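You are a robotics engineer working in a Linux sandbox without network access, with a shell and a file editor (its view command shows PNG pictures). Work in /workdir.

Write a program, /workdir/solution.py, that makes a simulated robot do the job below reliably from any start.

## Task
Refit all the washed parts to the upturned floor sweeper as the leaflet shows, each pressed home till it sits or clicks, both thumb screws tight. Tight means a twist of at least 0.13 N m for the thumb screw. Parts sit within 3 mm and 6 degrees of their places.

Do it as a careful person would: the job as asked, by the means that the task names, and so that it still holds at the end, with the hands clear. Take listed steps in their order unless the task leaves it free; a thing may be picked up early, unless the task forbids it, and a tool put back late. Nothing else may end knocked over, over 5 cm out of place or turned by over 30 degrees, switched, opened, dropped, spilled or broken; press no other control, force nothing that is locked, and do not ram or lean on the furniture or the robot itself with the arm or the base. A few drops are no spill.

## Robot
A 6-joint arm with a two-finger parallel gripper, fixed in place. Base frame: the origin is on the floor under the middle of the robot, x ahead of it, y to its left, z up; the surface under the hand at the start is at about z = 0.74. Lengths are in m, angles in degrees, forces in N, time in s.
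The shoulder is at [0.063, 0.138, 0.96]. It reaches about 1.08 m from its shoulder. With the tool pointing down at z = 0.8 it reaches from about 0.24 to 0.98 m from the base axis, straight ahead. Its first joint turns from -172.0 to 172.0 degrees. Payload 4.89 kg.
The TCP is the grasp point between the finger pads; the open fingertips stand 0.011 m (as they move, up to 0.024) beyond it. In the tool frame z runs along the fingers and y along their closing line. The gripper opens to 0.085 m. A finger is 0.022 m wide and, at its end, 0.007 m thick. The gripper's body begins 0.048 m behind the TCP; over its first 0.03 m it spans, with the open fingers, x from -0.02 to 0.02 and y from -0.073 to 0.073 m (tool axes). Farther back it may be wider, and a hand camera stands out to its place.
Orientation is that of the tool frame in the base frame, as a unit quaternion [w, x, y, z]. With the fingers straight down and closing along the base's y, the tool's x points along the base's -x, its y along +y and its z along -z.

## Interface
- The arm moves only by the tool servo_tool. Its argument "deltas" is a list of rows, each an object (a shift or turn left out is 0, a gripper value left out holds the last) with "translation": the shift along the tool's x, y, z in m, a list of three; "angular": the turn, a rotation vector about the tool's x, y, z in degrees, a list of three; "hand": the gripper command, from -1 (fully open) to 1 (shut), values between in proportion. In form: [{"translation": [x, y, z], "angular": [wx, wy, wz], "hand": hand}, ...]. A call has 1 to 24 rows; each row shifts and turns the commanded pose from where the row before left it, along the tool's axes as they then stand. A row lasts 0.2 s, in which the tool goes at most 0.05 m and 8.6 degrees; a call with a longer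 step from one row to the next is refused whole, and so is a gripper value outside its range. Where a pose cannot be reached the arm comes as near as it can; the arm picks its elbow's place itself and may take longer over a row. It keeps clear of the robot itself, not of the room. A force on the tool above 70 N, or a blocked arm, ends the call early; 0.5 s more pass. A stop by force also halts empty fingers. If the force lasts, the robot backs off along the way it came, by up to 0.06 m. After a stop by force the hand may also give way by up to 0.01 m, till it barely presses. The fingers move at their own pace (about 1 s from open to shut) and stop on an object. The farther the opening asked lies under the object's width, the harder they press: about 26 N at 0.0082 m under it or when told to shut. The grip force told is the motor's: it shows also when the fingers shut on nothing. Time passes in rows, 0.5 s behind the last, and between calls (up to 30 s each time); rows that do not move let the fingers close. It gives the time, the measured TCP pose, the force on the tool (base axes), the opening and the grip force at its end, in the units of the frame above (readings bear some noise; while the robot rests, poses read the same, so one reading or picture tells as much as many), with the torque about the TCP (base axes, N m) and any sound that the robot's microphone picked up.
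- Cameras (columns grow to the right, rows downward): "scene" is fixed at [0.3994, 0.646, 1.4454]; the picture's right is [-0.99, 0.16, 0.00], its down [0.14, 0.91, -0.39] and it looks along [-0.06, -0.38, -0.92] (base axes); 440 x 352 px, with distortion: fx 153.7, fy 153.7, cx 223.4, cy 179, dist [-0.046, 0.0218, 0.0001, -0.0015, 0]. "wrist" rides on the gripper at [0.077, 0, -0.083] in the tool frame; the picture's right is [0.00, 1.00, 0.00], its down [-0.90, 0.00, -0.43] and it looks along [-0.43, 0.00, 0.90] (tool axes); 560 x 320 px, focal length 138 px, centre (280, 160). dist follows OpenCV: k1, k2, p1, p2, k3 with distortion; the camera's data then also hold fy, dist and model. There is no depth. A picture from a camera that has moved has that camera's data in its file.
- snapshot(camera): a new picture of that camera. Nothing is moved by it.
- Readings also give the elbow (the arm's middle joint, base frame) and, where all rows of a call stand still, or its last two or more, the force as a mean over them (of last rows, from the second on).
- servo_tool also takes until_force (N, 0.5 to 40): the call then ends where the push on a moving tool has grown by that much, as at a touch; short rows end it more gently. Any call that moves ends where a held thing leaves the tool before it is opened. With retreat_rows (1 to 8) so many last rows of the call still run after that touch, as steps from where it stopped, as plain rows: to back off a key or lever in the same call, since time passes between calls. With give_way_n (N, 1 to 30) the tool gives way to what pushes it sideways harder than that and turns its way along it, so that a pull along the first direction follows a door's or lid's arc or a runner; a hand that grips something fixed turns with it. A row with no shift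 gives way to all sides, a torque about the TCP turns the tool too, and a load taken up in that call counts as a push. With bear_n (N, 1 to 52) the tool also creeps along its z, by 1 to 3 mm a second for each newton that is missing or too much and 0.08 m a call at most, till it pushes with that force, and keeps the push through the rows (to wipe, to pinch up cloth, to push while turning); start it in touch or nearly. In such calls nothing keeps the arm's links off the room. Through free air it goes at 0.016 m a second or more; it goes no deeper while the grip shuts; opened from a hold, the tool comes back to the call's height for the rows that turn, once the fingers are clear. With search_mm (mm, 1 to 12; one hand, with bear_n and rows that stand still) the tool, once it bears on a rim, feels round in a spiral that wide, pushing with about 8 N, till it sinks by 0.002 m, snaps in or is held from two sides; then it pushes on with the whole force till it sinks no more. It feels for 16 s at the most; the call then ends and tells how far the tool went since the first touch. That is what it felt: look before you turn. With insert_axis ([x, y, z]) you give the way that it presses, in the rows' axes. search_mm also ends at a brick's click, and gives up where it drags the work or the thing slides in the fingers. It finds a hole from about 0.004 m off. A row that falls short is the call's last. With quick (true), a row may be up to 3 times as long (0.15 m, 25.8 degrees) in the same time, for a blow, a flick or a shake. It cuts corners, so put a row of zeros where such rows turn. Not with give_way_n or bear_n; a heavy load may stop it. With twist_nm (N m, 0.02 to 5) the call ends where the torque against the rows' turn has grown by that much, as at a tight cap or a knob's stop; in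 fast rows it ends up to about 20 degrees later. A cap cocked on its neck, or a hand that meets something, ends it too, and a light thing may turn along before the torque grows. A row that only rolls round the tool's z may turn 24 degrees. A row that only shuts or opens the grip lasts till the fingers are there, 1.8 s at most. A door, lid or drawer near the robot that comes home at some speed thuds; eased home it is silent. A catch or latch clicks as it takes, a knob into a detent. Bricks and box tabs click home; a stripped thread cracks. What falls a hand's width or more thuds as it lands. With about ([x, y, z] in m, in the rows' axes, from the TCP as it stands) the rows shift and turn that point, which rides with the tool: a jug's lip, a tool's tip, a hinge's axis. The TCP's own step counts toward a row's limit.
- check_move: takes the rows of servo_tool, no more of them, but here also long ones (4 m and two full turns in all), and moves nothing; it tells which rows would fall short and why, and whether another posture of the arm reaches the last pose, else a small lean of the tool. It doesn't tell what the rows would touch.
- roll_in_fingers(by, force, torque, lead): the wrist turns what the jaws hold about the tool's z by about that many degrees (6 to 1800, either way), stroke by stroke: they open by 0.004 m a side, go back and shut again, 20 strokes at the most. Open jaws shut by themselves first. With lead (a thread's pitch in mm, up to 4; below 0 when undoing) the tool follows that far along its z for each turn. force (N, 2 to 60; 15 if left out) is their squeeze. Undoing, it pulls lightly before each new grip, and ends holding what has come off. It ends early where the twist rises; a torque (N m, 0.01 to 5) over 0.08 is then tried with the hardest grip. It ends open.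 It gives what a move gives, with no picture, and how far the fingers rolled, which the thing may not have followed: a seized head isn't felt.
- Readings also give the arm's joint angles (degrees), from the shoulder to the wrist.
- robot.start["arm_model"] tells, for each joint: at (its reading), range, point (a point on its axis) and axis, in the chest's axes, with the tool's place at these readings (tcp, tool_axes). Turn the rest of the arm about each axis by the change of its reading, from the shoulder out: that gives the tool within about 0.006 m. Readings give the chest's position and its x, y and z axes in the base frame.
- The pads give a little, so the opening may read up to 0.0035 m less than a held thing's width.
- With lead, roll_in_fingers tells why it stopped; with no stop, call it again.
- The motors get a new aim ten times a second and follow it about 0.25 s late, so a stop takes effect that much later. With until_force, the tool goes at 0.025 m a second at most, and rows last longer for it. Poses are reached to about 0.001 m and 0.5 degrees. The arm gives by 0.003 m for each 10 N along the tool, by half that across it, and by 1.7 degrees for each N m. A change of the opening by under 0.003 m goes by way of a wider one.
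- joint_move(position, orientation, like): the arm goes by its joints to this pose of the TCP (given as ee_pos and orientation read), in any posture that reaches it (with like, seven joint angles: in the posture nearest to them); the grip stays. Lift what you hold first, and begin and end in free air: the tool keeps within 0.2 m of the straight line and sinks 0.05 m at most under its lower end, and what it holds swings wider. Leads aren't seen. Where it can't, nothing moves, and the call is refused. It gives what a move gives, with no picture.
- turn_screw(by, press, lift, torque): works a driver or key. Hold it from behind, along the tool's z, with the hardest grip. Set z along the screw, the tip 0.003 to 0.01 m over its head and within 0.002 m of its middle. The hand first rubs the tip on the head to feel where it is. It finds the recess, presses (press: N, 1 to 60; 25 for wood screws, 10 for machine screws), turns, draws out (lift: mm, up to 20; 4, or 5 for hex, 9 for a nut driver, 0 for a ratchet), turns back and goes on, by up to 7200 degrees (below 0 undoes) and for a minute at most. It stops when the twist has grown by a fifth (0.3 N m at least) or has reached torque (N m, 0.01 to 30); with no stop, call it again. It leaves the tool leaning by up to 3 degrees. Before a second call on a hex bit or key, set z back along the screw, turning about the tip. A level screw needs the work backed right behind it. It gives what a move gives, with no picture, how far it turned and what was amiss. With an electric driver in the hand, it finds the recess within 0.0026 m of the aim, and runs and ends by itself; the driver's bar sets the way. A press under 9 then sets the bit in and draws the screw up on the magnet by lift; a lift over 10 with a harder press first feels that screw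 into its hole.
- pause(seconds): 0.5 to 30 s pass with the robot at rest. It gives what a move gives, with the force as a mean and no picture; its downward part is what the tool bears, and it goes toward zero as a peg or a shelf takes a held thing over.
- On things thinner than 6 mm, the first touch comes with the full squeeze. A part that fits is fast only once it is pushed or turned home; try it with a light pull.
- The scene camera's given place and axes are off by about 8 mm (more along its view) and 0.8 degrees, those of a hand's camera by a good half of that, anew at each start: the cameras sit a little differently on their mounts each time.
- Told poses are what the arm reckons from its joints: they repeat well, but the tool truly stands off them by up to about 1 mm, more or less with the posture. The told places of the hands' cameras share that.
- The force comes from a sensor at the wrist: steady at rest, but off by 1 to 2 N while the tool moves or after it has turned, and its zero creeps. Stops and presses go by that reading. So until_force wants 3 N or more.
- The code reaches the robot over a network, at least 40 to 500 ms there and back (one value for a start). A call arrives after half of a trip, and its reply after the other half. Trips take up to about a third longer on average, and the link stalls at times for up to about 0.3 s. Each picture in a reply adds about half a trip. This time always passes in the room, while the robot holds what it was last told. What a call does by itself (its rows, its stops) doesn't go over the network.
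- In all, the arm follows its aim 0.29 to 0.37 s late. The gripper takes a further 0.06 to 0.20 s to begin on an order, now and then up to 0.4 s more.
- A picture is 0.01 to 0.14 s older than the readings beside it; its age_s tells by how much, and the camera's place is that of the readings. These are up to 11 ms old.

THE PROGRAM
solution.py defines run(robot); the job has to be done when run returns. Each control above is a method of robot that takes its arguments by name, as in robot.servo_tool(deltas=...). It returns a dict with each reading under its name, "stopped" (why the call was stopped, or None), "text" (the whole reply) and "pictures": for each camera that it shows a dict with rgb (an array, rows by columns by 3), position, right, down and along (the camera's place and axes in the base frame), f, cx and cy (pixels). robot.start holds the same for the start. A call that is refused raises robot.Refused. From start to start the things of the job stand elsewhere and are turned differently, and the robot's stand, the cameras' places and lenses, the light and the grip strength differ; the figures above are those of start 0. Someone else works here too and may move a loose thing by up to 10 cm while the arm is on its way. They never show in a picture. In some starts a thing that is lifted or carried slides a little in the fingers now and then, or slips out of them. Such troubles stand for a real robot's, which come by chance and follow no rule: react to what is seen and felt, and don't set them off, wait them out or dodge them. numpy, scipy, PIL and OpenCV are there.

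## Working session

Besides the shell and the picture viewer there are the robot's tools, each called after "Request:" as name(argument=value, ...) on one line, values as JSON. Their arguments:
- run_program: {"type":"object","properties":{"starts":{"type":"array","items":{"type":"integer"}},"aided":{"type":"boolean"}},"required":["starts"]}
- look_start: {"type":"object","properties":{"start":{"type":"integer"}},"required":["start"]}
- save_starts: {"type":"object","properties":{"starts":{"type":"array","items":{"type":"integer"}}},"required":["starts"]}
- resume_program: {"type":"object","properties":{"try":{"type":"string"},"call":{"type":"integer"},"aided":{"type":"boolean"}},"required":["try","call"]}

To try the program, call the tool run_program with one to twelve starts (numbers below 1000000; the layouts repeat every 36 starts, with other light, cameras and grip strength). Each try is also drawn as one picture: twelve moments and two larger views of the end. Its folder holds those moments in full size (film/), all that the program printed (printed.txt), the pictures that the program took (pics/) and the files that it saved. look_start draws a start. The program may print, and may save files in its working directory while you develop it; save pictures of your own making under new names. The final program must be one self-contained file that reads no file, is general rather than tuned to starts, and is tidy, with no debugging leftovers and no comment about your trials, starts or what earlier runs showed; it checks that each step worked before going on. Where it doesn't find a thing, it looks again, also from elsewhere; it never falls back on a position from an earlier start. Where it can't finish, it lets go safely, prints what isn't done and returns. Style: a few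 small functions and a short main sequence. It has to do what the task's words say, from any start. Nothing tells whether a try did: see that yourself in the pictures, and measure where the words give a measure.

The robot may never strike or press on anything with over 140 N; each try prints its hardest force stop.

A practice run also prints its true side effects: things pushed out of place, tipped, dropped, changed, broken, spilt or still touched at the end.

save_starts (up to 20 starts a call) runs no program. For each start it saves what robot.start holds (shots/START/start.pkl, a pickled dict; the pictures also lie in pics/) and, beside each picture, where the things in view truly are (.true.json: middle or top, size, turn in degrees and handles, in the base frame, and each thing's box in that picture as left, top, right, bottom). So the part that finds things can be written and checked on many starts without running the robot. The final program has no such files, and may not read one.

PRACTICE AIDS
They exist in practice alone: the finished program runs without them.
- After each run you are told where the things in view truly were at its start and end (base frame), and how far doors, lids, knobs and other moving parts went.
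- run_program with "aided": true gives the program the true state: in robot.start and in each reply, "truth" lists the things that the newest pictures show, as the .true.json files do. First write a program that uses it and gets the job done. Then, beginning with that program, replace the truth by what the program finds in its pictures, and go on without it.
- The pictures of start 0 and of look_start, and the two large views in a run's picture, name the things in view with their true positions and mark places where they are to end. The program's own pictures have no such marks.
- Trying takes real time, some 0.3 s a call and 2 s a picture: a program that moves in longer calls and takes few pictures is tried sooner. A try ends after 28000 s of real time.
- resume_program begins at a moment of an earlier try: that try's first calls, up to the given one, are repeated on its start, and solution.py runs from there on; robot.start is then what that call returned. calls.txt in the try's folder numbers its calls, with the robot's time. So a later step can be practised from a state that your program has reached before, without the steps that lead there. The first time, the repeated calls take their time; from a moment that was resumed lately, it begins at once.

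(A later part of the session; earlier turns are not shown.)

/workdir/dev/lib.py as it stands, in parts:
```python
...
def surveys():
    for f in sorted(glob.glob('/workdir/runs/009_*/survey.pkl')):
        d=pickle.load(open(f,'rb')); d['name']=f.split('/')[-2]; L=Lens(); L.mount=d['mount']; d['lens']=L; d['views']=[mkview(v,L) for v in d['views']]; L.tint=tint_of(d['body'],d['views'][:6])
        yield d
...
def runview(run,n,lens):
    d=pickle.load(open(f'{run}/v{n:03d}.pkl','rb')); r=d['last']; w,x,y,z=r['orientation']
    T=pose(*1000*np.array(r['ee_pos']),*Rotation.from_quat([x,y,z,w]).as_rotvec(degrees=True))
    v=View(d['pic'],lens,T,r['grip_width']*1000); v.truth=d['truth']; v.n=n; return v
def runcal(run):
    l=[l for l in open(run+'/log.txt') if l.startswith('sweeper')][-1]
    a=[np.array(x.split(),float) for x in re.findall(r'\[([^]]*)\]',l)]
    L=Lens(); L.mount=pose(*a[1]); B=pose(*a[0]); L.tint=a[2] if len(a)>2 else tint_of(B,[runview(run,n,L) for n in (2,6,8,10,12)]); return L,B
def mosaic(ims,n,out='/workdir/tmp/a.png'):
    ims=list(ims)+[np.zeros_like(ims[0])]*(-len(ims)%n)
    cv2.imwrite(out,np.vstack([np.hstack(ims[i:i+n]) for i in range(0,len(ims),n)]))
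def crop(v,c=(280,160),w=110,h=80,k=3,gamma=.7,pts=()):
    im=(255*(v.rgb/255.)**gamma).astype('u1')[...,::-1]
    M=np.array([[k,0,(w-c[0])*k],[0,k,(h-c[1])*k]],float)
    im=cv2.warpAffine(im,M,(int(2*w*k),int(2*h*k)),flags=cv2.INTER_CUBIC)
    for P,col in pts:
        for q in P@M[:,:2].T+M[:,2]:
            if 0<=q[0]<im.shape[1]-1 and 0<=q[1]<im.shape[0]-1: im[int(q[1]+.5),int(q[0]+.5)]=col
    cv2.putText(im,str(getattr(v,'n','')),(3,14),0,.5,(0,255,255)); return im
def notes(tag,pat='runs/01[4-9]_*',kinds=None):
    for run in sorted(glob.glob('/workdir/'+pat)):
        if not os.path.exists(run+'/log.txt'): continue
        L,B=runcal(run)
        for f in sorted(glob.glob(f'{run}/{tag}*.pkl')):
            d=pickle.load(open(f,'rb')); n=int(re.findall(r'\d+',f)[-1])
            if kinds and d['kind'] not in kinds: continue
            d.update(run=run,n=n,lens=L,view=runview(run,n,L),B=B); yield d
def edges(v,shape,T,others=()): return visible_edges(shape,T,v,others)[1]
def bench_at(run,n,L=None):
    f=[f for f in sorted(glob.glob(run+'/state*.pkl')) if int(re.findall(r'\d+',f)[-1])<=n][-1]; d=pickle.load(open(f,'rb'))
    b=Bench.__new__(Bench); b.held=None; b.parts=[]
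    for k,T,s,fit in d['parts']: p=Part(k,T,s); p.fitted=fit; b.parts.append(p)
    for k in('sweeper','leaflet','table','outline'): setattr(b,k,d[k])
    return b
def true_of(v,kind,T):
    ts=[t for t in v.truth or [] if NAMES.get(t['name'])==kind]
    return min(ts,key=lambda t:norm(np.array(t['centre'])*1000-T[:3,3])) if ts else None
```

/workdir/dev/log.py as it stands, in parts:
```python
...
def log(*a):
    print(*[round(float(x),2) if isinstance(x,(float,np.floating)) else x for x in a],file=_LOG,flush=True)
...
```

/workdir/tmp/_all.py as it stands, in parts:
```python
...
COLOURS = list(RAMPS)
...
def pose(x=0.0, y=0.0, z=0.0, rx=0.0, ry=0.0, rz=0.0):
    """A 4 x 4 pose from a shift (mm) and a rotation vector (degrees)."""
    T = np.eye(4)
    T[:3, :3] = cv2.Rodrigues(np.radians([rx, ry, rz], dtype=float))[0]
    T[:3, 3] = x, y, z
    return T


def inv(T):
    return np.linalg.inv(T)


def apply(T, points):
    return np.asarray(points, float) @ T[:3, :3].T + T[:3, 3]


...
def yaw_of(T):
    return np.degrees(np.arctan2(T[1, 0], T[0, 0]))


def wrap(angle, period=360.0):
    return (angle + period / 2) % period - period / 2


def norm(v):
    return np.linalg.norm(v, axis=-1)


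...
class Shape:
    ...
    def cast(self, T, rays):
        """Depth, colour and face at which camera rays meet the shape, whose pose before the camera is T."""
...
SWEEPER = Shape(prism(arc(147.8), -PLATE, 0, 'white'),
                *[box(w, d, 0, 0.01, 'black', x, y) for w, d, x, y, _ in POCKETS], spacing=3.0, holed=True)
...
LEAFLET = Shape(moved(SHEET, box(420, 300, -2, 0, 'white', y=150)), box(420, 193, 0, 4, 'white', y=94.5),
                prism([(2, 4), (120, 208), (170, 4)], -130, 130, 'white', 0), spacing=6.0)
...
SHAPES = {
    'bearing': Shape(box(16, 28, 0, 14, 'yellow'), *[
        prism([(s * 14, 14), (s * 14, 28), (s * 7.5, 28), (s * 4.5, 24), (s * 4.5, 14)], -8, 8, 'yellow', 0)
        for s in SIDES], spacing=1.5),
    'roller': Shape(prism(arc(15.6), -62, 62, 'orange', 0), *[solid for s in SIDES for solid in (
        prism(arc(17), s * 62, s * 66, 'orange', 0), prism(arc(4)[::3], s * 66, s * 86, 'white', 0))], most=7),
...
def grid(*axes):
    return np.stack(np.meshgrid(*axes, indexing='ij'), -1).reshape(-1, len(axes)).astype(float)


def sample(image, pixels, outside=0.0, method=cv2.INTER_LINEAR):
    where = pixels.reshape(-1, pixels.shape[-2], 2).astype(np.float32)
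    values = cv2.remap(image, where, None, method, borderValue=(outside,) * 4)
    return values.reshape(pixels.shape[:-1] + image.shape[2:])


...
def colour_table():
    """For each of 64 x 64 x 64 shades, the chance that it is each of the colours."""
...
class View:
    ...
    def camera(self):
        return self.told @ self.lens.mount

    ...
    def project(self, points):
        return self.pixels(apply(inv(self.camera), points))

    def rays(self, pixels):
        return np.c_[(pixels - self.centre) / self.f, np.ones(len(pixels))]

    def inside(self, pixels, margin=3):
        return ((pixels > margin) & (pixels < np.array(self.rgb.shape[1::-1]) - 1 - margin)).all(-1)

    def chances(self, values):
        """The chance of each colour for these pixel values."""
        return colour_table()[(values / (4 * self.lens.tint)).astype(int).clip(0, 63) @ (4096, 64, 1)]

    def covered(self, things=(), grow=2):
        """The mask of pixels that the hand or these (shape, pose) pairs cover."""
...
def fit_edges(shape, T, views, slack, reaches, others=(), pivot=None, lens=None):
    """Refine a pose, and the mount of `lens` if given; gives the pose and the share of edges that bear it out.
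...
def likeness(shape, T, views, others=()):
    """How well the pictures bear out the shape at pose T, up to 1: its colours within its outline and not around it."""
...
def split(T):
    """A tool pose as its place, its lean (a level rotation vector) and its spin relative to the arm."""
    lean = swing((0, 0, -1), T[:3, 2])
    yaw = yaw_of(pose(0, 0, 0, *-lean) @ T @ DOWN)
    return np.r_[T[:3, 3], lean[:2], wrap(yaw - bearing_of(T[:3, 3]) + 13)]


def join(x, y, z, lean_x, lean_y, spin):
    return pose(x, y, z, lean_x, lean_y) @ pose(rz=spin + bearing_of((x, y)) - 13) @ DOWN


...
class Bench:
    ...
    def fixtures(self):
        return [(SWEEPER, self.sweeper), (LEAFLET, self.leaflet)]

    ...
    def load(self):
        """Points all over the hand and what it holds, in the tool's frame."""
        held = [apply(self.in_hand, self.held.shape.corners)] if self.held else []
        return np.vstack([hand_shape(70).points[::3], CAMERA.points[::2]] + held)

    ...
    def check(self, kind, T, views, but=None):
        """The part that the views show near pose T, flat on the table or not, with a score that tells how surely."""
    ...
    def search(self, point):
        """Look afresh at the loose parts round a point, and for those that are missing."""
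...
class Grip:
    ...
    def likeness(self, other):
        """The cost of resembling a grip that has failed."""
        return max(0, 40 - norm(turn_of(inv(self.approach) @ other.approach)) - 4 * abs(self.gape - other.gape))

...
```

View /workdir/tmp/a.png

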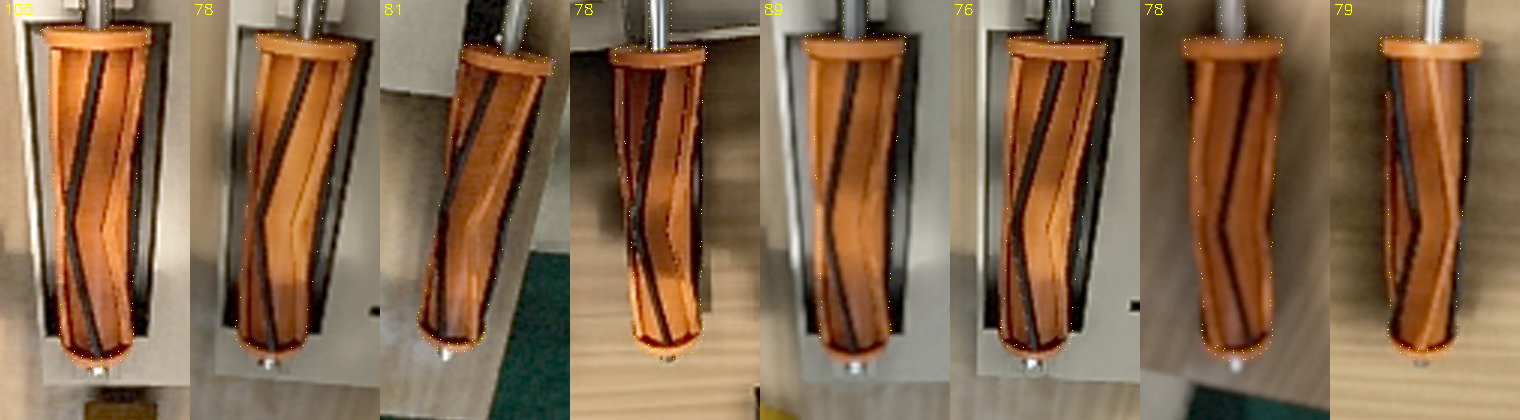

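```bash
cd /workdir && ./tr 015_start5 1 48 22 | cut -c1-150; ./tr 015_start8 2 10 9
```

```text
===== filter [522.14 159.03 740. 0. -0. 132.42]
grip filter 0.05 True [0. 0. 47.35 -0. -0. -90.] [-26.6 102. -28. 0. 0. 180.]
 #174 9 p [456.2 136. 886.8] F [-0.1 0.3 0.1] w 84.7 
 #176 6 p [522.5 158.8 841.9] F [0.1 0.1 0.5] w 84.7 
close 0.71 [0.22 -1.83 3.27 -13.52 -1.5 3.46] TRUE [-2.6 -2.6 13.5] yaw -0.0 tilt 0 foot -62
 #178 4 p [515.9 152. 834.8] F [0.6 0.3 0.5] w 22.0 
 #179 11 {uf6} p [516. 151.2 788.8] F [0. -0.3 0.1] w 22.0 
 #180 2 p [516. 151.2 788.8] F [0.3 -0.3 0.] w 12.1 
in hand -0.75 -0.32
 #181 4 p [515.9 151.4 843.6] F [0. -0.2 -0.7] w 12.1 
 #182 18 p [491.7 491.3 876.2] F [-0.6 -0.5 -0.2] w 12.1 
hand [0.48 0.49 0.52 0.42 0.42 0.26 0.26 0.32 0.44 0.43]
slid [0.04 -3.9 0. 0. 0. 0.03] TRUE [-0.5 0.6 13.8] yaw 0.4 tilt 13 foot 19
track 0.52 [-0.19 -0.06 -0.01 0. 0. -0.09]
 #184 2 p [489.5 488. 865.2] F [-0.6 -0.3 0.] w 12.1 
 #185 23 {uf5} p [489.7 488.1 860.] F [0.4 -0.3 0.2] w 12.1 STOP6 
 #186 20 {uf8} p [489.8 488.3 859.8] F [0.4 0.2 0.9] w 12.1 STOP4 
end 1.5 off [-0.79 -0.2 38.78 0.08 0.21 -0.19]
 #187 2 {bear_n: 9, search_mm: 2.5, insert_axis: [-0.0, 0.0, 1.0]} p [490. 489.8 858.6] F [0.3 2.3 8.3] w 12.1 {the tool went since the first touch: [
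off [0.25 -1.57 37.6 -0.11 0.04 -0.34]
 #188 2 p [489.5 489.1 870.1] F [0.3 0.6 -0.7] w 12.1 
 #189 6 p [489.2 488.2 874.1] F [0.5 0.6 -0.4] w 12.1 
hand [0.43 0.38 0.38 0.48 0.46 0.3 0.36 0.42 0.43 0.42]
slid [0.05 3.8 0. 0. -0. -0.01] TRUE [0.5 -2.5 13.9] yaw -0.3 tilt 17 foot 16
track 0.53 [0.35 -0.13 -0.01 0. 0. 0.07]
 #191 2 p [491. 490.7 863.7] F [0.2 0.5 -0.1] w 12.1 
 #192 22 {uf5} p [491.9 491.2 856.1] F [0.8 0.8 0.5] w 12.1 STOP7 
 #193 18 {uf8} p [492. 491.2 855.9] F [0. -0.1 0.2] w 12.1 STOP4 
end 1.5 off [0.03 -0.3 34.9 -0.07 0.15 -0.18]
 #194 2 {bear_n: 9, search_mm: 4, insert_axis: [0.0, 0.0, 1.0]} p [489.4 492. 853.9] F [0. -0.3 0.7] w 12.1 STOP2: it sank and bears again, or is held
off [2.54 0.72 32.9 -0.37 0.02 -0.18]
 #195 2 p [489.7 492. 868.8] F [0.3 0.1 -1.3] w 12.1 {heard: pop}
 #196 6 p [491.5 491.4 876.7] F [-1.1 2.1 0.4] w 12.1 
hand [0.44 0.42 0.41 0.42 0.31 0.29 0.28 0.29 0.23 0.23]
slid [-0.02 -1.45 0. -0. -0. -0.01] TRUE [0. -1.2 14.3] yaw 0.8 tilt 16 foot 19
track 0.5 [-1.02 -0.71 -0. 0. 0. 0.23]
 #198 2 p [490.6 490.5 864.9] F [2.8 2.4 0.6] w 12.1 
 #200 18 {uf8} p [490.6 490.7 854.6] F [0.5 0.4 -0.2] w 12.1 STOP4 
end 1.5 off [-0.78 -1.22 33.61 -0.07 0.15 -0.27]
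 #201 2 {bear_n: 9, search_mm: 6, insert_axis: [0.0, 0.0, 1.0]} p [490.4 488.5 853.1] F [0.4 0. 0.8] w 12.1 STOP2: it sank and bears again, or is held
off [-2.01 0.21 32.12 -0.41 -0.08 -0.67]
 #202 2 p [490.4 488.6 868.2] F [0.1 0. -0.8] w 12.1 {heard: pop}
TROUBLE it would not go in
 #203 2 p [490.6 488.6 888.2] F [0.1 0.1 -0.6] w 12.1 
grip filter 141.14 False [0. 0. 47.35 -0. -0. -90.] [566.48 163.99 740. 0. 0. 180.]
 #204 18 p [567.6 161.8 812.5] F [-0.9 0.4 -0.8] w 12.1 
 #205 12 {uf4} p [567.4 161.6 794.2] F [-0.1 0.2 0.5] w 12.1 STOP9 
 #206 2 p [567.4 161.6 794.2] F [-0.1 0.2 -0.1] w 22.0 
 #207 3 p [567.6 161.7 849.5] F [0. -0.1 -0.6] w 22.0 
 #208 3 p [567.7 161.8 904.1] F [0. 0.1 -0.6] w 22.0 
 #209 4 p [583.4 148.3 929.9] F [0. 0.5 -0.6] w 85.1 
 #211 15 p [558.2 161.2 929.8] F [1.7 -1. 0.9] w 85.1 
 #213 15 p [571.3 186.2 929.7] F [3. -2.7 1.7] w 85.1 
recheck filter 0.45 [3.33 1.62 -0. -0. -0. 0.31]
 #215 16 p [288.6 650. 950.2] F [2.3 -1.8 0.8] w 85.1 
 #217 8 p [444.5 781.7 949.8] F [2.3 -1.5 1.1] w 85.1 
 #219 24 p [340.1 785. 950.3] F [-0.1 0.6 -0.4] w 85.1 
 #220 6 p [322.3 785.1 949.7] F [-0.1 0.6 -0.6] w 85.1 
 #222 9 p [167.6 599.6 950.2] F [-0.5 0.9 -1.] w 85.1 
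 #328 3 p [406.2 435.7 875.1] F [0. 0. -0.9] w 34.1 
 #329 2 p [406.1 435.8 875.1] F [0.5 -0.3 0.3] w 0.0 
 #330 2 p [403.5 433.8 872.] F [1.1 -0.3 0.1] w 0.0 
 #331 7 {uf20} p [404.5 434.6 849.7] F [-0.4 1.6 17.6] w 0.0 
 #332 2 p [402.7 431.8 864.9] F [-0.2 0.8 -1.] w 0.0 
proud [-7.01] 
 #333 2 p [404. 433.2 872.3] F [-1.3 -0.6 -0.7] w 0.0 
 #334 7 {uf35} p [404.4 433.3 849.9] F [-1.7 -1.8 16.6] w 0.0 
 #335 2 p [403.5 432.4 865.3] F [1.2 0.4 -0.3] w 0.0 
proud [-6.81] 
TROUBLE it stands -7 mm proud
 #336 3 p [403.9 433.2 920.5] F [1.5 1. -0.5] w 0.0 
 #337 15 p [425.7 429. 929.7] F [4.8 2.4 2.5] w 85.2 
 #339 15 p [397.7 426.1 929.6] F [1.9 -0.6 0.6] w 85.2 
 #341 15 p [394.7 453.3 929.9] F [-3.8 -1.3 -3.] w 85.2 
recheck caster 0.41 [-0.33 -3.31 5.87 -0.38 0.33 0.55]
 #343 11 p [325.3 760.7 950.2] F [-3.3 -2.1 -2.6] w 85.2 
```

```bash
cd /workdir && cat > tmp/q.py <<'P'
from dev.lib import *
run='runs/015_start5'; L,B=runcal(run); ims=[]; print(L.tint)
sh=SHAPES['filter']
for n in (175,177,183,210,212):
    v=runview(run,n,L); t=true_of(v,'filter',v.tool); T=pose(*np.array(t['centre'])*1000,rz=t['yaw'])@pose(z=-17.5)
    c=v.project(apply(T,sh.middle)); z=4 if n!=183 else 3
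    ims.append(crop(v,c,150/z,150/z,z,1,[(edges(v,sh,T),(255,0,255))]))
    print(n,round(likeness(sh,T,[v]),2),fit_edges(sh,T,[v],(1,)*6,(2,1.5))[1].round(2),[sample(v.smooth,v.project(apply(T,[p])))[0].round() for p in((0,0,35),(15,0,19),(23,0,19))])
mosaic(ims,5)
P
./py tmp/q.py; grep -E "^found" runs/015_start5/log.txt | cut -d'[' -f1 | tr '\n' ' '
```

```text
[1.03 1.   0.96]
175 0.59 0.24 [array([239., 210.,  85.], dtype=float32), array([230., 221., 210.], dtype=float32), array([216., 191., 142.], dtype=float32)]
177 0.28 0.33 [array([125.,  90.,  22.], dtype=float32), array([82., 74., 58.], dtype=float32), array([75., 54., 26.], dtype=float32)]
183 0.34 0.28 [array([25., 15.,  2.], dtype=float32), array([23., 19., 15.], dtype=float32), array([88., 75., 58.], dtype=float32)]
210 0.11 0.27 [array([130.,  93.,  24.], dtype=float32), array([104.,  94.,  76.], dtype=float32), array([93., 71., 41.], dtype=float32)]
212 0.22 0.2 [array([130.,  93.,  24.], dtype=float32), array([133., 117.,  95.], dtype=float32), array([138., 110.,  77.], dtype=float32)]
found bearing 1.37  found lid 1.26  found battery 1.23  found roller 1.22  found wiper 1.02  found bearing 1.01  found cup 1.0  found wheel 0.98  found caster 0.9  found guard 0.88  found wheel 0.84  found cover 0.77  found brush 0.77  found filter 0.77  found brush 0.71  found tray 1.15  found screw 1.17  found screw 1.05  found filter 0.77  
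```

View /workdir/tmp/a.png

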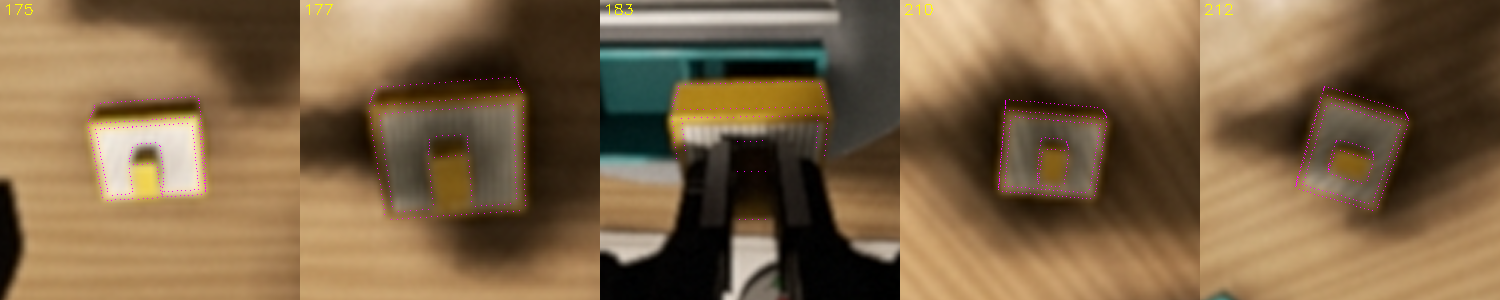

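```bash
cd /workdir && for r in runs/015_*; do grep ^sweeper $r/log.txt | tr -s ' '; done; cat > dev/t_close.py <<'P'
from dev.lib import *
# re-run the inspect fit on logged close views; print errors against truth
from collections import defaultdict
res=defaultdict(list)
for d in notes('close',sys.argv[1],sys.argv[2:]):
    v=d['view']; k=d['kind']; run=d['run']; n=d['n']
    V=[runview(run,m,d['lens']) for m in (n-2,) if os.path.exists(f'{run}/v{m:03d}.pkl')]+[v]
    t=true_of(v,k,d['T'])
    if not t or norm(np.array(t['centre'])*1000-d['T'][:3,3])>45: continue
    b=bench_at(run,n); me=min([p for p in b.parts if p.kind==k and not p.fitted],key=lambda p:norm(p.T[:3,3]-d['T'][:3,3]),default=None)
    p=b.check(k,d['T'],V,me); c=SHAPES[k].corners; mid=(c.min(0)+c.max(0))/2
    e=apply(inv(p.T),np.array(t['centre'])*1000)-mid
    if k=='brush': e=np.array([norm(e[:2]+mid[:2])-6,0,e[2]])
    yaw=0 if k in('screw','brush') or t['tilt']>30 and k!='roller' else wrap(t['yaw']-yaw_of(p.T),180)
    tilt=np.degrees(np.arccos(np.clip(p.T[2,2],-1,1)))-(t['tilt'] if k!='roller' or t['tilt']<9 else 0)
    res[run[-7:]].append((k,n,p.score,e,yaw,tilt))
for r,l in res.items():
    print(r,f'mean {np.mean([norm(x[3]) for x in l]):.1f} score {np.mean([x[2] for x in l]):.2f}',*[f'| {k}#{n} {s:.2f} {e.round().astype(int)} y{y:.0f} t{t:.0f}' for k,n,s,e,y,t in l if norm(e)>2.6 or abs(y)>4 or abs(t)>3 or s<(.6 if k=='brush' else .8)])
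P
./py dev/t_close.py 'runs/015_*' | tr -s ' '
```

```text
sweeper 0.87 [392.76 400.27 801.71 -0.01 0. -43.57] [-2.28 -3.19 9.02 -0.34 -0.23 0.18] [1.06 1. 0.93]
sweeper 0.9 [466.29 380.53 801.91 -0.01 -0. -45.07] [ 4. 0.7 0.51 0.29 -0.41 -0.05] [1.05 1.02 0.94]
sweeper 0.9 [467.56 451.78 801.91 0. 0. -46.92] [-4.15 -3.07 -3.67 0.02 0.13 -0. ] [1.02 1.02 0.96]
sweeper 0.91 [554.3 2.25 802.01 -0.01 -0. -86.69] [ 3.46 -2.11 -0.18 -0.08 0.11 0.73] [1.05 1.01 0.94]
sweeper 0.85 [424.24 456.73 802.21 -0.01 -0. 44.85] [ 0.7 1.99 1.72 -0.2 -0.27 0.43] [0.96 1.01 1.03]
sweeper 0.91 [435.39 494.1 802.31 0. -0. -43.42] [-4.73 -0.84 -0.59 0.44 -0.31 -0.17] [0.99 1.03 0.99]
sweeper 0.67 [439.75 400.85 802.01 -0.01 0. -44.82] [-2.13 -0.34 1.92 -0.28 -0.1 0.71] [1.03 1. 0.96]
sweeper 0.87 [486.41 522.75 801.81 -0.01 0. -44.33] [ 0.08 1.07 1.69 -0.45 0.02 -0.6 ] [1.04 1.02 0.94]
_start1 mean 2.9 score 1.00 | bearing#58 0.92 [1 1 0] y1 t180 | roller#105 1.19 [-1 1 5] y1 t0 | roller#135 0.81 [0 2 3] y1 t-1 | roller#150 0.98 [1 2 2] y-0 t-2 | roller#180 0.93 [0 1 6] y1 t1 | roller#194 0.96 [0 1 5] y1 t1 | roller#239 0.88 [0 2 3] y0 t0
start11 mean 2.7 score 1.12 | bearing#58 1.32 [ 0 -1 0] y-1 t3 | roller#78 1.08 [3 2 4] y-2 t3 | filter#172 0.70 [0 0 0] y2 t0 | screw#289 0.99 [1 0 2] y0 t-1 | screw#328 0.98 [ 1 -3 7] y0 t28 | screw#342 1.11 [ 0 -3 7] y0 t28 | screw#356 1.17 [ 0 -3 7] y0 t28 | screw#369 0.98 [-1 -6 2] y0 t27 | screw#386 1.03 [ 0 -3 6] y0 t28
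start12 mean 2.4 score 1.19 | roller#81 0.60 [-4 -9 0] y-9 t0 | roller#92 0.62 [ 0 -10 0] y-9 t0 | roller#105 0.97 [ 1 -4 0] y-3 t0 | cup#162 0.83 [ 3 -1 0] y0 t0 | wheel#364 1.40 [-3 -1 2] y0 t2
start16 mean 1.3 score 1.25 | roller#78 1.06 [-1 0 3] y1 t-3 | filter#249 0.68 [ 1 -1 -1] y-1 t0
start18 mean 2.2 score 1.12 | roller#89 1.17 [-2 3 5] y-1 t0 | roller#102 1.04 [-2 3 5] y-0 t0 | battery#179 1.52 [-1 0 -2] y0 t3 | screw#319 0.67 [-1 0 0] y0 t-0 | screw#344 1.08 [ 2 -1 4] y0 t-1 | screw#360 0.90 [ 2 -1 4] y0 t-1 | wheel#401 1.16 [0 4 2] y0 t3
_start3 mean 2.6 score 1.23 | roller#76 1.18 [ 1 -1 5] y1 t0 | roller#89 1.02 [ 1 -3 5] y-1 t0 | roller#103 1.20 [ 1 -2 5] y2 t0 | roller#116 1.04 [ 1 -4 5] y-0 t0 | roller#130 1.16 [ 1 -1 5] y1 t0 | battery#231 0.56 [ 0 2 -1] y24 t0 | filter#261 0.79 [ 1 -1 -1] y1 t0 | wheel#429 1.47 [-1 -2 1] y0 t0
_start5 mean 2.4 score 0.99 | battery#157 1.32 [ 0 1 -1] y-0 t5 | filter#177 0.71 [-3 -3 -4] y-0 t14 | filter#240 0.62 [ 1 3 -7] y1 t12
_start8 mean 1.5 score 1.14 | filter#174 0.73 [0 1 0] y-0 t0 | filter#190 0.60 [1 4 0] y-0 t0 | caster#305 1.32 [ 1 -3 0] y-1 t0 | caster#317 1.02 [ 0 -4 3] y1 t18
```

```bash
cd /workdir && grep -E "=====|^grip|^close|TROUBLE" runs/015_start1/log.txt | head -9 | tr -s ' ' | cut -c1-140; for r in 3 8 11 16 18; do echo "--$r"; ./lg runs/015_start$r | grep -vE "^ #|^track|^hand|^in hand|^end|^proud|^grip|^slid|^off" | awk '/TROUBLE/{n=8} n>0{print; n--} /^close/{n=0}' | grep -v -E "roller|recheck (cover|wheel|brush|guard|wiper|cup|battery|bearing)" | cut -c1-130; done
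```

```text
===== bearing [363.03 821.39 740. 0. -0. -62.27]
grip bearing 0.22 True [ 3.5 -0. 43.2 0. -0. 180. ] [-79.5 16. -30. 0. 0. 0. ]
close 1.33 [-0.83 0.16 -0. -0. 0. 2.29] TRUE [-0.1 1.5 14. ] yaw -1.0 tilt 0 foot -62
===== bearing [447.23 854.21 768. 113.98 139.32 0. ]
grip bearing 311.29 False [ -0. -17. -0.92 104.09 -104.09 37.89] [ 74.17 768.92 754. -69.28 69.28 -69.28]
close 0.93 [ 0.62 -0.45 -0. 0. 0. 0.46] TRUE [ 1.2 0.6 14. ] yaw 1.0 tilt 0 foot -62
===== bearing [ 74.66 768.84 754. -69.26 69.32 -69.32]
grip bearing 199.46 False [ -0. -12.4 24.78 31.3 -31.3 85.99] [ 86.91 768.92 740. 0. 0. 45. ]
close 1.16 [ 0.77 0. -0.6 -0. -1.03 -0. ] TRUE [-0.7 -0. 15. ] yaw -1.0 tilt 90 foot -62
--3
TROUBLE something is in the way of the fingers
recheck screw 1.51 [0.26 -0.47 0. -0. 0. -1.65]
close 1.02 [-1.76 2.33 0. -0. 0. 1.24] TRUE [0.6 -3.1 5.1] yaw -1.2 tilt 0 foot -57
TROUBLE something is in the way of the fingers
recheck screw 1.54 [0.03 0.06 -0. 0. -0. -3.85]
close 1.19 [-1.62 0.6 0. 0. 0. -1.41] TRUE [0.9 -2. 5.1] yaw 1.9 tilt 0 foot -57
TROUBLE something is in the way of the fingers
recheck screw 1.53 [-0. -0.04 0. 0. 0. -0.02]
close 1.06 [-1.54 2.43 0. 0. 0. 0.29] TRUE [0.8 -3.7 5.1] yaw -0.1 tilt 0 foot -57
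TROUBLE something is in the way of the fingers
recheck screw 1.53 [-0. -0.11 0. 0. 0. -0.99]
close 1.17 [-1.62 -2.89 0. 0. 0. -0.91] TRUE [1. -1.1 5.1] yaw 1.1 tilt 30 foot -63
TROUBLE something is in the way of the fingers
recheck screw 1.52 [0.23 0.24 -0. 0. 0. 1.01]
close 0.99 [-0.71 -1.29 6.64 -0. 0.61 0.91] TRUE [-0.8 -0.8 -1.5] yaw 0.2 tilt 30 foot -63
TROUBLE it is no longer where it was
recheck filter 0.77 [1.9 2.31 -0. -0. 0. 3.65]
===== battery [140.34 801.7 740. 0. 0. -143.14]
close 1.69 [0.11 -0.18 -0. 0. 0. 0.34] TRUE [1.4 -0.1 18.] yaw -0.2 tilt 0 foot -62
TROUBLE it is no longer where it was
found wheel 1.31 [718.8 380.15 740. -0. -0. -46.99]
===== wheel [741.74 317.16 740. -0. 0. 149.03]
close 1.37 [0.99 -0.49 -0. 0. -0. -0.89] TRUE [0.4 1.5 29.] yaw -0.1 tilt 0 foot -62
TROUBLE stopped in row 2: the held thing left the tool; the commanded pose is now the measured one
===== wheel [722.96 377.6 740. 0. -0. -47.3]
close 1.45 [-0.23 1.16 -0. -0. 0. -0.01] TRUE [-0.7 -1.6 29.] yaw 0.3 tilt 0 foot -62
--8
TROUBLE stopped in row 17: the held thing left the tool; the commanded pose is now the measured one
recheck filter 0.04 [1.26 0.92 -0. -0. 0. 1.45]
found filter 0.76 [650.97 317.12 740. -0. -0. -124.78]
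===== filter [650.97 317.12 740. -0. -0. -124.78]
close 0.61 [2.39 0.16 0. -0. 0. 0.88] TRUE [1.3 3.6 17.] yaw -0.1 tilt 0 foot -62
TROUBLE it stands -7 mm proud
recheck caster 0.41 [-0.33 -3.31 5.87 -0.38 0.33 0.55]
--11
TROUBLE stopped in row 19: the held thing left the tool; the commanded pose is now the measured one
recheck lid -0.05 [1.39 0.11 -0. 0. -0. 0.63]
found wheel 1.28 [684.23 317.51 740. -0. -0. 148.28]
found lid 1.15 [640.09 269.85 740. 0. -0. 146.15]
===== lid [640.09 269.85 740. 0. -0. 146.15]
close 1.48 [-0.12 0.37 0. -0. -0. -0.05] 
TROUBLE stopped in row 14: the held thing left the tool; the commanded pose is now the measured one
recheck screw 0.0 [-0. 0. 0. -0. 0. 0.]
found screw 0.99 [357.73 473.72 751.8 39.8 -109.14 -113.4]
===== screw [357.73 473.72 751.8 39.8 -109.14 -113.4]
close 1.0 [1.79 0.24 -0.78 0.44 -3.36 0.] TRUE [0.8 -2.7 23.1] yaw 70.8 tilt 62 foot -72
TROUBLE something is in the way of the fingers
recheck screw 1.14 [0.29 0.04 0.82 0.01 -0.09 -0.]
===== screw [355.98 472.66 751.8 36.9 -111.61 -115.47]
close 1.12 [1.91 0.25 -0.42 0.6 -4.53 -0.] TRUE [0.4 -2.8 22.7] yaw 75.5 tilt 62 foot -72
TROUBLE something is in the way of the fingers
recheck screw 0.98 [1.34 0.18 4.18 0.47 -3.58 0.]
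===== screw [351.53 474.6 751.8 29.69 -117.3 -120.17]
close 1.17 [-0.6 -0.08 -3.89 -0.19 1.43 0.] TRUE [0.3 -2.8 22.5] yaw 77.7 tilt 62 foot -72
TROUBLE something is in the way of the fingers
recheck screw 1.0 [1.85 0.24 4.1 0.52 -3.93 -0.]
===== screw [350.19 474.26 751.8 27.35 -119.01 -121.57]
close 0.98 [1.92 3.06 0.19 -0.73 -4.88 0.05] TRUE [-0.7 -6.2 18.3] yaw 86.5 tilt 62 foot -72
TROUBLE stopped in row 1: the held thing left the tool; the commanded pose is now the measured one
recheck screw 0.0 [0. -0. 0. -0. -0. -0.]
found screw 1.0 [167.35 620.26 751.8 71.37 61.58 51.74]
found caster 0.71 [127.98 733.29 740. 0. -0. 104.42]
===== screw [167.35 620.26 751.8 71.37 61.58 51.74]
close 1.03 [-1.9 -0.25 -2.18 -0.07 0.56 -0.] TRUE [0.2 -2.8 22.1] yaw 0.4 tilt 62 foot -75
--16
TROUBLE the fingers missed it
recheck filter -0.0 [0. -0. -0. 0. -0. 0.]
found caster 1.13 [469.84 505.03 740. -0. 0. -82.26]
found filter 0.85 [775.74 -371.56 740. -0. -0. 93.26]
===== filter [775.74 -371.56 740. -0. -0. 93.26]
close 0.68 [-0.2 -0.32 -0. 0. -0. 0.39] TRUE [0.7 -1. 17.] yaw -0.7 tilt 0 foot -62
--18
TROUBLE something is in the way of the fingers
close 1.05 [1.55 -2.4 0. 0. 0. -0.31] TRUE [-1.8 2.8 5.1] yaw -0.3 tilt 0 foot -57
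TROUBLE it is no longer where it was
recheck screw 0.89 [-0.75 0.13 0. -0. -0. 0.14]
===== screw [-18.06 717.28 772. 165.36 71.11 0.]
close 0.82 [0.31 0.79 0. 0. 0. 0.59] TRUE [-1.2 0.1 16.] yaw 22.1 tilt 180 foot -62
TROUBLE the fingers missed it
recheck screw 1.14 [-7.52 3.11 1.95 0.73 1.76 0.]
===== screw [145.37 792.54 751.8 -43.61 86.02 -62.78]
close 0.97 [1.28 -0.53 -1.79 -1.12 -2.69 -0.] TRUE [2.9 -1.4 18.6] yaw 10.8 tilt 91 foot -65
```

```bash
cd /workdir && grep -H ^missing runs/015_*/log.txt | cut -d_ -f2- | tr '\n' ' '; cat >> dev/lib.py <<'P'
def snaps(run): return sorted(int(re.findall(r'\d+',f)[-1]) for f in glob.glob(run+'/v*.pkl'))
def all_truth(V):
    ts={}
    for v in V:
        for t in v.truth or []: ts[(t['name'],tuple(np.round(t['centre'],2)))]=t
    return list(ts.values())
P
cat > tmp/q.py <<'P'
from dev.lib import *
from collections import defaultdict
S=defaultdict(list); rng=np.random.default_rng(0)
def add(V,fix):
    things=[(k,T) for k,T in map(true_pose,all_truth(V)) if T is not None]
    tr=[(SHAPES['tray'],pose(*np.array(t['centre'][:2])*1000,740,rz=t['yaw'])@pose(y=19.5)) for t in all_truth(V) if 'holder' in t['name']]
    for v in V:
        cov=v.covered(fix,4); img=v.smooth/v.lens.tint
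        for k,T in things:
            if k in('roller',): continue
            sh=SHAPES[k]; o=v.project(apply(T,sh.corners))
            if not v.inside(o,12).all() or norm(v.camera[:3,3]-T[:3,3])>400: continue
            lo,hi=(o.min(0)-10).astype(int),(o.max(0)+10).astype(int); g=grid(np.arange(lo[0],hi[0]),np.arange(lo[1],hi[1]))
            c=sh.cast(inv(v.camera)@T,v.rays(g))[1].reshape(hi[0]-lo[0],-1); g=g.astype(int)
            oth=v.covered([(SHAPES[a],b) for a,b in things if b is not T]+tr,6)|cov
            for col in set(c.ravel())-{0}:
                m=cv2.erode((c==col).astype('u1'),np.ones((3,3) if col>=0 else (9,9))).ravel().astype(bool)&~oth[g[:,1],g[:,0]]
                px=img[g[m,1],g[m,0]]
                if len(px): S[(COLOURS[max(col,0)],k if col>=0 else '')].append(px[rng.integers(0,len(px),min(len(px),40))])
for d in surveys(): add(d['views'][6:],[(SWEEPER,d['body']),(LEAFLET,d['leaf'])])
for run in sorted(glob.glob('runs/015_*')):
    L,B=runcal(run); b=bench_at(run,99); add([runview(run,n,L) for n in snaps(run)[6:16]],b.fixtures())
for d in notes('close','runs/015_*'): add([d['view']],bench_at(d['run'],d['n']).fixtures())
S={k:np.vstack(v) for k,v in S.items()}; pickle.dump(S,open('tmp/cols.pkl','wb'))
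P
./py tmp/q.py; cat > dev/t_col.py <<'P'
from dev.lib import *
S=pickle.load(open('/workdir/tmp/cols.pkl','rb'))
for (c,k),p in sorted(S.items()):
    ch=colour_table()[(p/4).astype(int).clip(0,63)@(4096,64,1)]; m=ch.mean(0); i=COLOURS.index(c); o=[j for j in np.argsort(-m) if j!=i][0]
    bad=p[ch[:,i]<.4]; bad=bad[np.argsort(bad.sum(1))]
    print(f'{c:7}{k:8}{m[i]:.2f} {COLOURS[o]} {m[o]:.2f}',*[np.median(b,0).round().astype(int) for b in np.array_split(bad,4)] if m[i]<.85 else '')
P
./py dev/t_col.py
```

```text
start1/log.txt:missing [] start11/log.txt:missing ['caster', 'wheel'] start12/log.txt:missing [] start16/log.txt:missing ['caster'] start18/log.txt:missing ['filter'] start3/log.txt:missing [] start5/log.txt:missing ['filter'] start8/log.txt:missing [] black  brush   0.15 wood 0.78 [19 11  5] [39 26 13] [61 45 26] [98 76 49]
black  caster  0.82 wood 0.14 [13 10  6] [17 14 10] [26 19 12] [95 87 74]
black  cover   0.79 white 0.12 [28 21 12] [75 70 65] [93 88 84] [115 107 103]
black  guard   0.75 wood 0.18 [19 13  8] [42 33 23] [70 56 44] [94 87 81]
black  wheel   0.78 wood 0.10 [ 2  5 14] [ 9 11 20] [25 20 20] [41 43 62]
blue   wheel   0.74 black 0.16 [3 4 9] [21 20 25] [38 35 40] [73 72 89]
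green  battery 0.87 wood 0.04
green  brush   0.96 wood 0.02
orange guard   0.86 yellow 0.06
red    screw   0.90 orange 0.07
teal   cup     0.72 black 0.20 [1 3 3] [1 8 7] [ 6 13 10] [35 46 37]
teal   lid     0.93 white 0.04
white  battery 0.97 black 0.02
white  caster  0.74 wood 0.14 [37 33 25] [47 43 32] [58 52 42] [67 62 53]
white  filter  0.94 wood 0.04
white  wheel   0.79 black 0.16 [48 46 43] [58 56 52] [64 62 58] [67 72 93]
white  wiper   0.82 black 0.12 [31 28 21] [46 42 34] [58 54 45] [67 63 54]
wood           0.92 white 0.04
yellow bearing 0.89 wood 0.07
yellow filter  0.81 wood 0.16 [77 62 28] [109  88  47] [148 127  75] [200 180 114]
```

```bash
cd /workdir && cat > tmp/q.py <<'P'
from dev.lib import *
def go(name,V):
    px=np.vstack([(v.smooth/v.lens.tint)[~v.covered()][::7] for v in V]); ch=colour_table()[(px/4).astype(int).clip(0,63)@(4096,64,1)]
    m=ch[:,0]+ch[:,5]+ch[:,4]>.6; px=px[m]; ch=ch[m]
    print(name,*[f'{np.median(px[s],0).round().astype(int)}{ch[s,0].mean():.2f}' for r in (25,50,90,150,210) for s in [abs(px[:,0]-r)<6] if s.sum()>20])
for d in list(surveys())[::2]: go(d['name'][4:],d['views'][6:])
for run in sorted(glob.glob('runs/015_*')):
    L,B=runcal(run); go(run[9:],[runview(run,n,L) for n in snaps(run)[6:16]])
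P
./py tmp/q.py | tr -s ' '
```

```text
start11 [27 19 9]0.85 [49 37 20]0.89 [90 70 46]0.91 [148 120 82]0.96
start15 [26 19 9]0.89 [51 39 22]0.94 [89 71 47]0.90 [150 121 84]0.97 [211 183 104]0.45
start18 [27 19 10]0.87 [51 39 23]0.93 [90 71 49]0.88 [150 121 85]0.98 [209 186 140]0.52
start23 [26 18 9]0.87 [49 39 24]0.88 [90 70 48]0.83 [150 120 85]0.97 [208 171 124]0.90
start30 [26 19 10]0.86 [50 38 23]0.90 [90 70 48]0.90 [150 121 86]0.97 [211 191 123]0.63
start44 [28 22 13]0.83 [50 39 23]0.92 [90 72 49]0.92 [149 122 87]0.98 [208 183 153]0.77
start1 [24 15 7]0.83 [51 39 25]0.87 [90 67 41]0.94 [151 117 79]0.93 [208 174 124]0.97
start11 [26 18 8]0.85 [51 37 20]0.92 [91 69 45]0.90 [148 121 85]0.96
start12 [26 18 8]0.88 [50 38 21]0.89 [90 71 47]0.92 [151 119 81]0.98 [209 182 145]0.84
start16 [26 17 8]0.86 [50 37 20]0.89 [90 69 46]0.91 [150 119 81]0.98 [209 142 74]0.31
start18 [26 19 9]0.88 [51 38 23]0.93 [90 71 49]0.90 [150 120 84]0.99 [210 180 94]0.47
start3 [26 18 9]0.88 [50 38 22]0.90 [89 70 46]0.94 [151 120 82]0.98 [208 182 145]0.66
start5 [26 17 8]0.87 [50 37 21]0.90 [90 68 45]0.91 [150 118 80]0.98 [207 181 133]0.83
start8 [26 17 7]0.84 [50 38 21]0.87 [90 69 44]0.95 [152 119 80]0.97 [207 186 155]0.81
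```

```bash
cd /workdir && cat > tmp/q.py <<'P'
from dev.lib import *
run='runs/015_start5'; L,B=runcal(run); ims=[]
sh=SHAPES['filter']
pal=np.array([(120,80,40),(0,0,0),(255,255,255),(255,0,0),(255,128,0),(255,255,0),(0,255,0),(0,255,255),(0,0,255)])
for n in (177,210):
    v=runview(run,n,L); t=true_of(v,'filter',v.tool); T=pose(*np.array(t['centre'])*1000,rz=t['yaw'])@pose(z=-17.5)
    c=v.project(apply(T,sh.middle)); z=4
    x,y=c.astype(int); print(v.smooth[y-6,x-22:x+22:3].round().astype(int).tolist())
    ims.append(crop(v,c,150/z,130/z,z,1)); v.rgb=(v.chances(v.smooth)@pal).clip(0,255); ims.append(crop(v,c,150/z,130/z,z,1))
mosaic(ims,4)
P
./py tmp/q.py
```

```text
[[37, 21, 3], [113, 83, 38], [141, 123, 98], [127, 116, 96], [115, 105, 87], [99, 90, 74], [84, 76, 62], [83, 74, 59], [84, 76, 61], [85, 76, 62], [104, 94, 78], [114, 104, 85], [120, 109, 90], [128, 105, 71], [48, 29, 4]]
[[73, 52, 30], [55, 38, 19], [42, 28, 12], [44, 27, 4], [113, 90, 56], [113, 99, 75], [92, 78, 56], [87, 73, 51], [91, 75, 53], [100, 82, 56], [112, 89, 57], [125, 100, 63], [101, 74, 35], [55, 36, 16], [71, 49, 28]]
```

View /workdir/tmp/a.png

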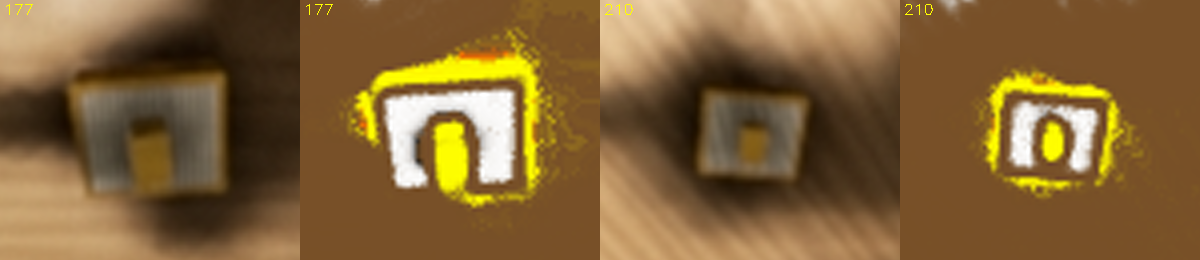

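```bash
cd /workdir && cat > dev/stat.py <<'P'
import re,glob,sys,numpy as np
from collections import defaultdict
P=defaultdict(list);S=defaultdict(list);TR=defaultdict(list)
for f in sorted(glob.glob(f'/workdir/runs/{sys.argv[1]}/log.txt')):
    k=None
    for l in open(f):
        if l.startswith('====='): k=l.split()[1]
        if l.startswith('proud'): P[k].append('/'.join(f'{float(x):.1f}' for x in re.search(r'\[(.*?)\]',l)[1].split())+'*'*('snap' in l))
        if 'search_mm' in l: S[k].append(f.split('start')[1].split('/')[0]+':'+re.search(r"search_mm': ([\d.]+)",l)[1])
        if l.startswith('track'): TR[k].append(float(l.split()[1]))
for k in P: print(k,*P[k][:22],'| search',*S[k],f'| track {min(TR[k]):.2f} {np.median(TR[k]):.2f}')
print('screw search',*S['screw'])
P
python3 dev/stat.py '015_*'; ./tr 015_start8 2 42 0 | head -32 | cut -c1-130
```

```text
bearing -0.3 -0.4 -0.4 -0.4 -0.2 -0.2 -0.2 -0.2 -0.0 -0.1 -0.1 -0.1 -0.2 -0.0 -0.3 -0.1 | search 1:2.5 12:2.5 8:2.5 | track 0.68 0.92
roller 8.0 8.2 8.3 8.1 8.2 8.0 8.4 8.1 8.2 8.1 8.3 8.2 -0.2 -0.4 -0.2 0.3 0.0 0.0 -0.3 | search | track 0.73 0.97
guard -0.3/-0.0* 0.0/-0.1* 0.2/0.2* 0.1/0.3* 0.2/0.0* -0.1/0.3* -0.1/-0.1* | search | track 0.83 0.96
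wiper -0.2* 0.0* 0.1* 0.3* 0.1* 0.3* -0.2* | search | track 0.56 0.86
cup -0.3* -0.1* 0.0* 0.2* 0.3* 0.0* -0.0* | search | track 0.51 0.78
battery -0.2 -0.2 -0.1 0.2 -0.2 -0.1 -0.3 | search 18:2.5 5:2.5 | track 0.52 0.69
filter -0.1 -0.1 -0.1 0.1 0.0 0.1 0.2 0.2 0.1 0.3 -0.1* -0.1 -0.1 | search 5:2.5 5:4 5:6 5:2.5 5:4 | track 0.47 0.57
lid -0.4* -0.0* -0.0* 0.1* 0.1* -0.3* | search 3:2.5 | track 0.65 0.70
cover -0.4 -0.0 -0.1 0.2 -0.0 -0.1 | search 16:2.5 | track 0.58 0.62
caster -0.4* -0.1* -0.4* 0.0* -0.0* -7.0 -6.8 | search 16:2.5 | track 0.46 0.71
wheel -0.2* -0.1* 0.1* 0.1* 0.3* 0.1* 0.3* 0.4* 0.3* 0.2* | search 3:2.5 | track 0.46 0.50
brush -0.4* -0.4* -0.1* -0.1* -0.0* -0.2* 0.1* 0.1* -0.1* 0.1* | search 11:2.5 12:2.5 3:2.5 | track 0.39 0.49
screw search 11:2.5 16:2.5 16:4 16:2.5 18:2.5 3:2.5
close 1.32 [-0.37 1.83 0. -0. 0. -0.57] TRUE [0.7 -2.9 21.] yaw -0.9 tilt 0 foot -62
 #306 2 p [402.7 964.8 818.2] F [-1.1 -2. -1.9] w 40.1 
 #307 10 {uf6} p [402.7 964.7 773.8] F [-1.5 1. 0.2] w 40.1 
 #308 2 p [402.7 964.7 773.8] F [-0.9 1. -0.2] w 30.0 
in hand 0.31 -0.79
 #309 4 p [403.9 964. 828.7] F [0.3 1.1 -1.5] w 30.0 
 #310 20 p [305.2 728.1 798.3] F [3. 1.6 1.2] w 30.0 
 #311 12 {uf4} p [305.7 728.2 773.8] F [0. 0.2 0.6] w 30.0 STOP12 
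 #312 2 p [305.7 728.2 773.8] F [0.2 0. -0.7] w 40.1 
 #313 3 p [305.7 728. 828.7] F [0.3 1. -0.7] w 40.1 
===== caster [305.59 739.43 740. 0. 0. 0.11]
grip caster 0.04 True [-0. -0. 38.54 0. -0. 90.] [0. -121. -12. 0. 0. 0.]
 #314 10 p [283.7 672.7 878.4] F [-1.5 1.4 0.3] w 84.7 
 #316 6 p [305. 739.9 833.6] F [-1.4 1.3 0.9] w 84.7 
close 1.02 [0.54 8.2 -0.84 17.54 0.45 -1.7] TRUE [-0.1 -3.6 24.] yaw 1.5 tilt 0 foot -62
 #318 4 p [306.7 736.4 821.] F [-0.1 1. 0.2] w 39.6 
 #319 11 {uf6} p [306.4 735.8 775.8] F [-1.3 0.1 -0.3] w 39.6 
 #320 2 p [306.4 735.7 775.9] F [-1.1 0. -0.3] w 30.0 
in hand -0.31 0.09
 #321 4 p [306.1 735.7 830.7] F [-1.1 0.1 -1.] w 30.0 
 #322 17 p [402.7 432.5 854.6] F [-4.4 -1.9 -1.8] w 30.0 
hand [0.27 0.43 0.43 0.43 0.43 0.26 0.25 0.28 0.28 0.32]
slid [-0.08 -3.95 0. 0. 0. -0.01] TRUE [-0.1 -0.1 24.] yaw 0.3 tilt 17 foot 14
track 0.46 [0.11 -0.51 -0. 0. -0. 0.02]
 #324 2 p [405.6 435.4 844.] F [-4.2 -0.9 -2.] w 30.0 
 #325 9 {uf5} p [405.9 435.5 833.5] F [0.3 0.4 1.4] w 30.0 STOP9 
 #326 3 {uf8} p [406.4 436. 833.] F [0. -0.2 6.9] w 30.0 
end 1.5 off [-0.34 0.14 4.56 -0.11 0.3 -0.34]
 #327 2 p [406.5 436.4 833.4] F [-0.4 -0.6 0.1] w 34.1 
 #328 3 p [406.2 435.7 875.1] F [0. 0. -0.9] w 34.1 
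 #329 2 p [406.1 435.8 875.1] F [0.5 -0.3 0.3] w 0.0 
 #330 2 p [403.5 433.8 872.] F [1.1 -0.3 0.1] w 0.0 
```

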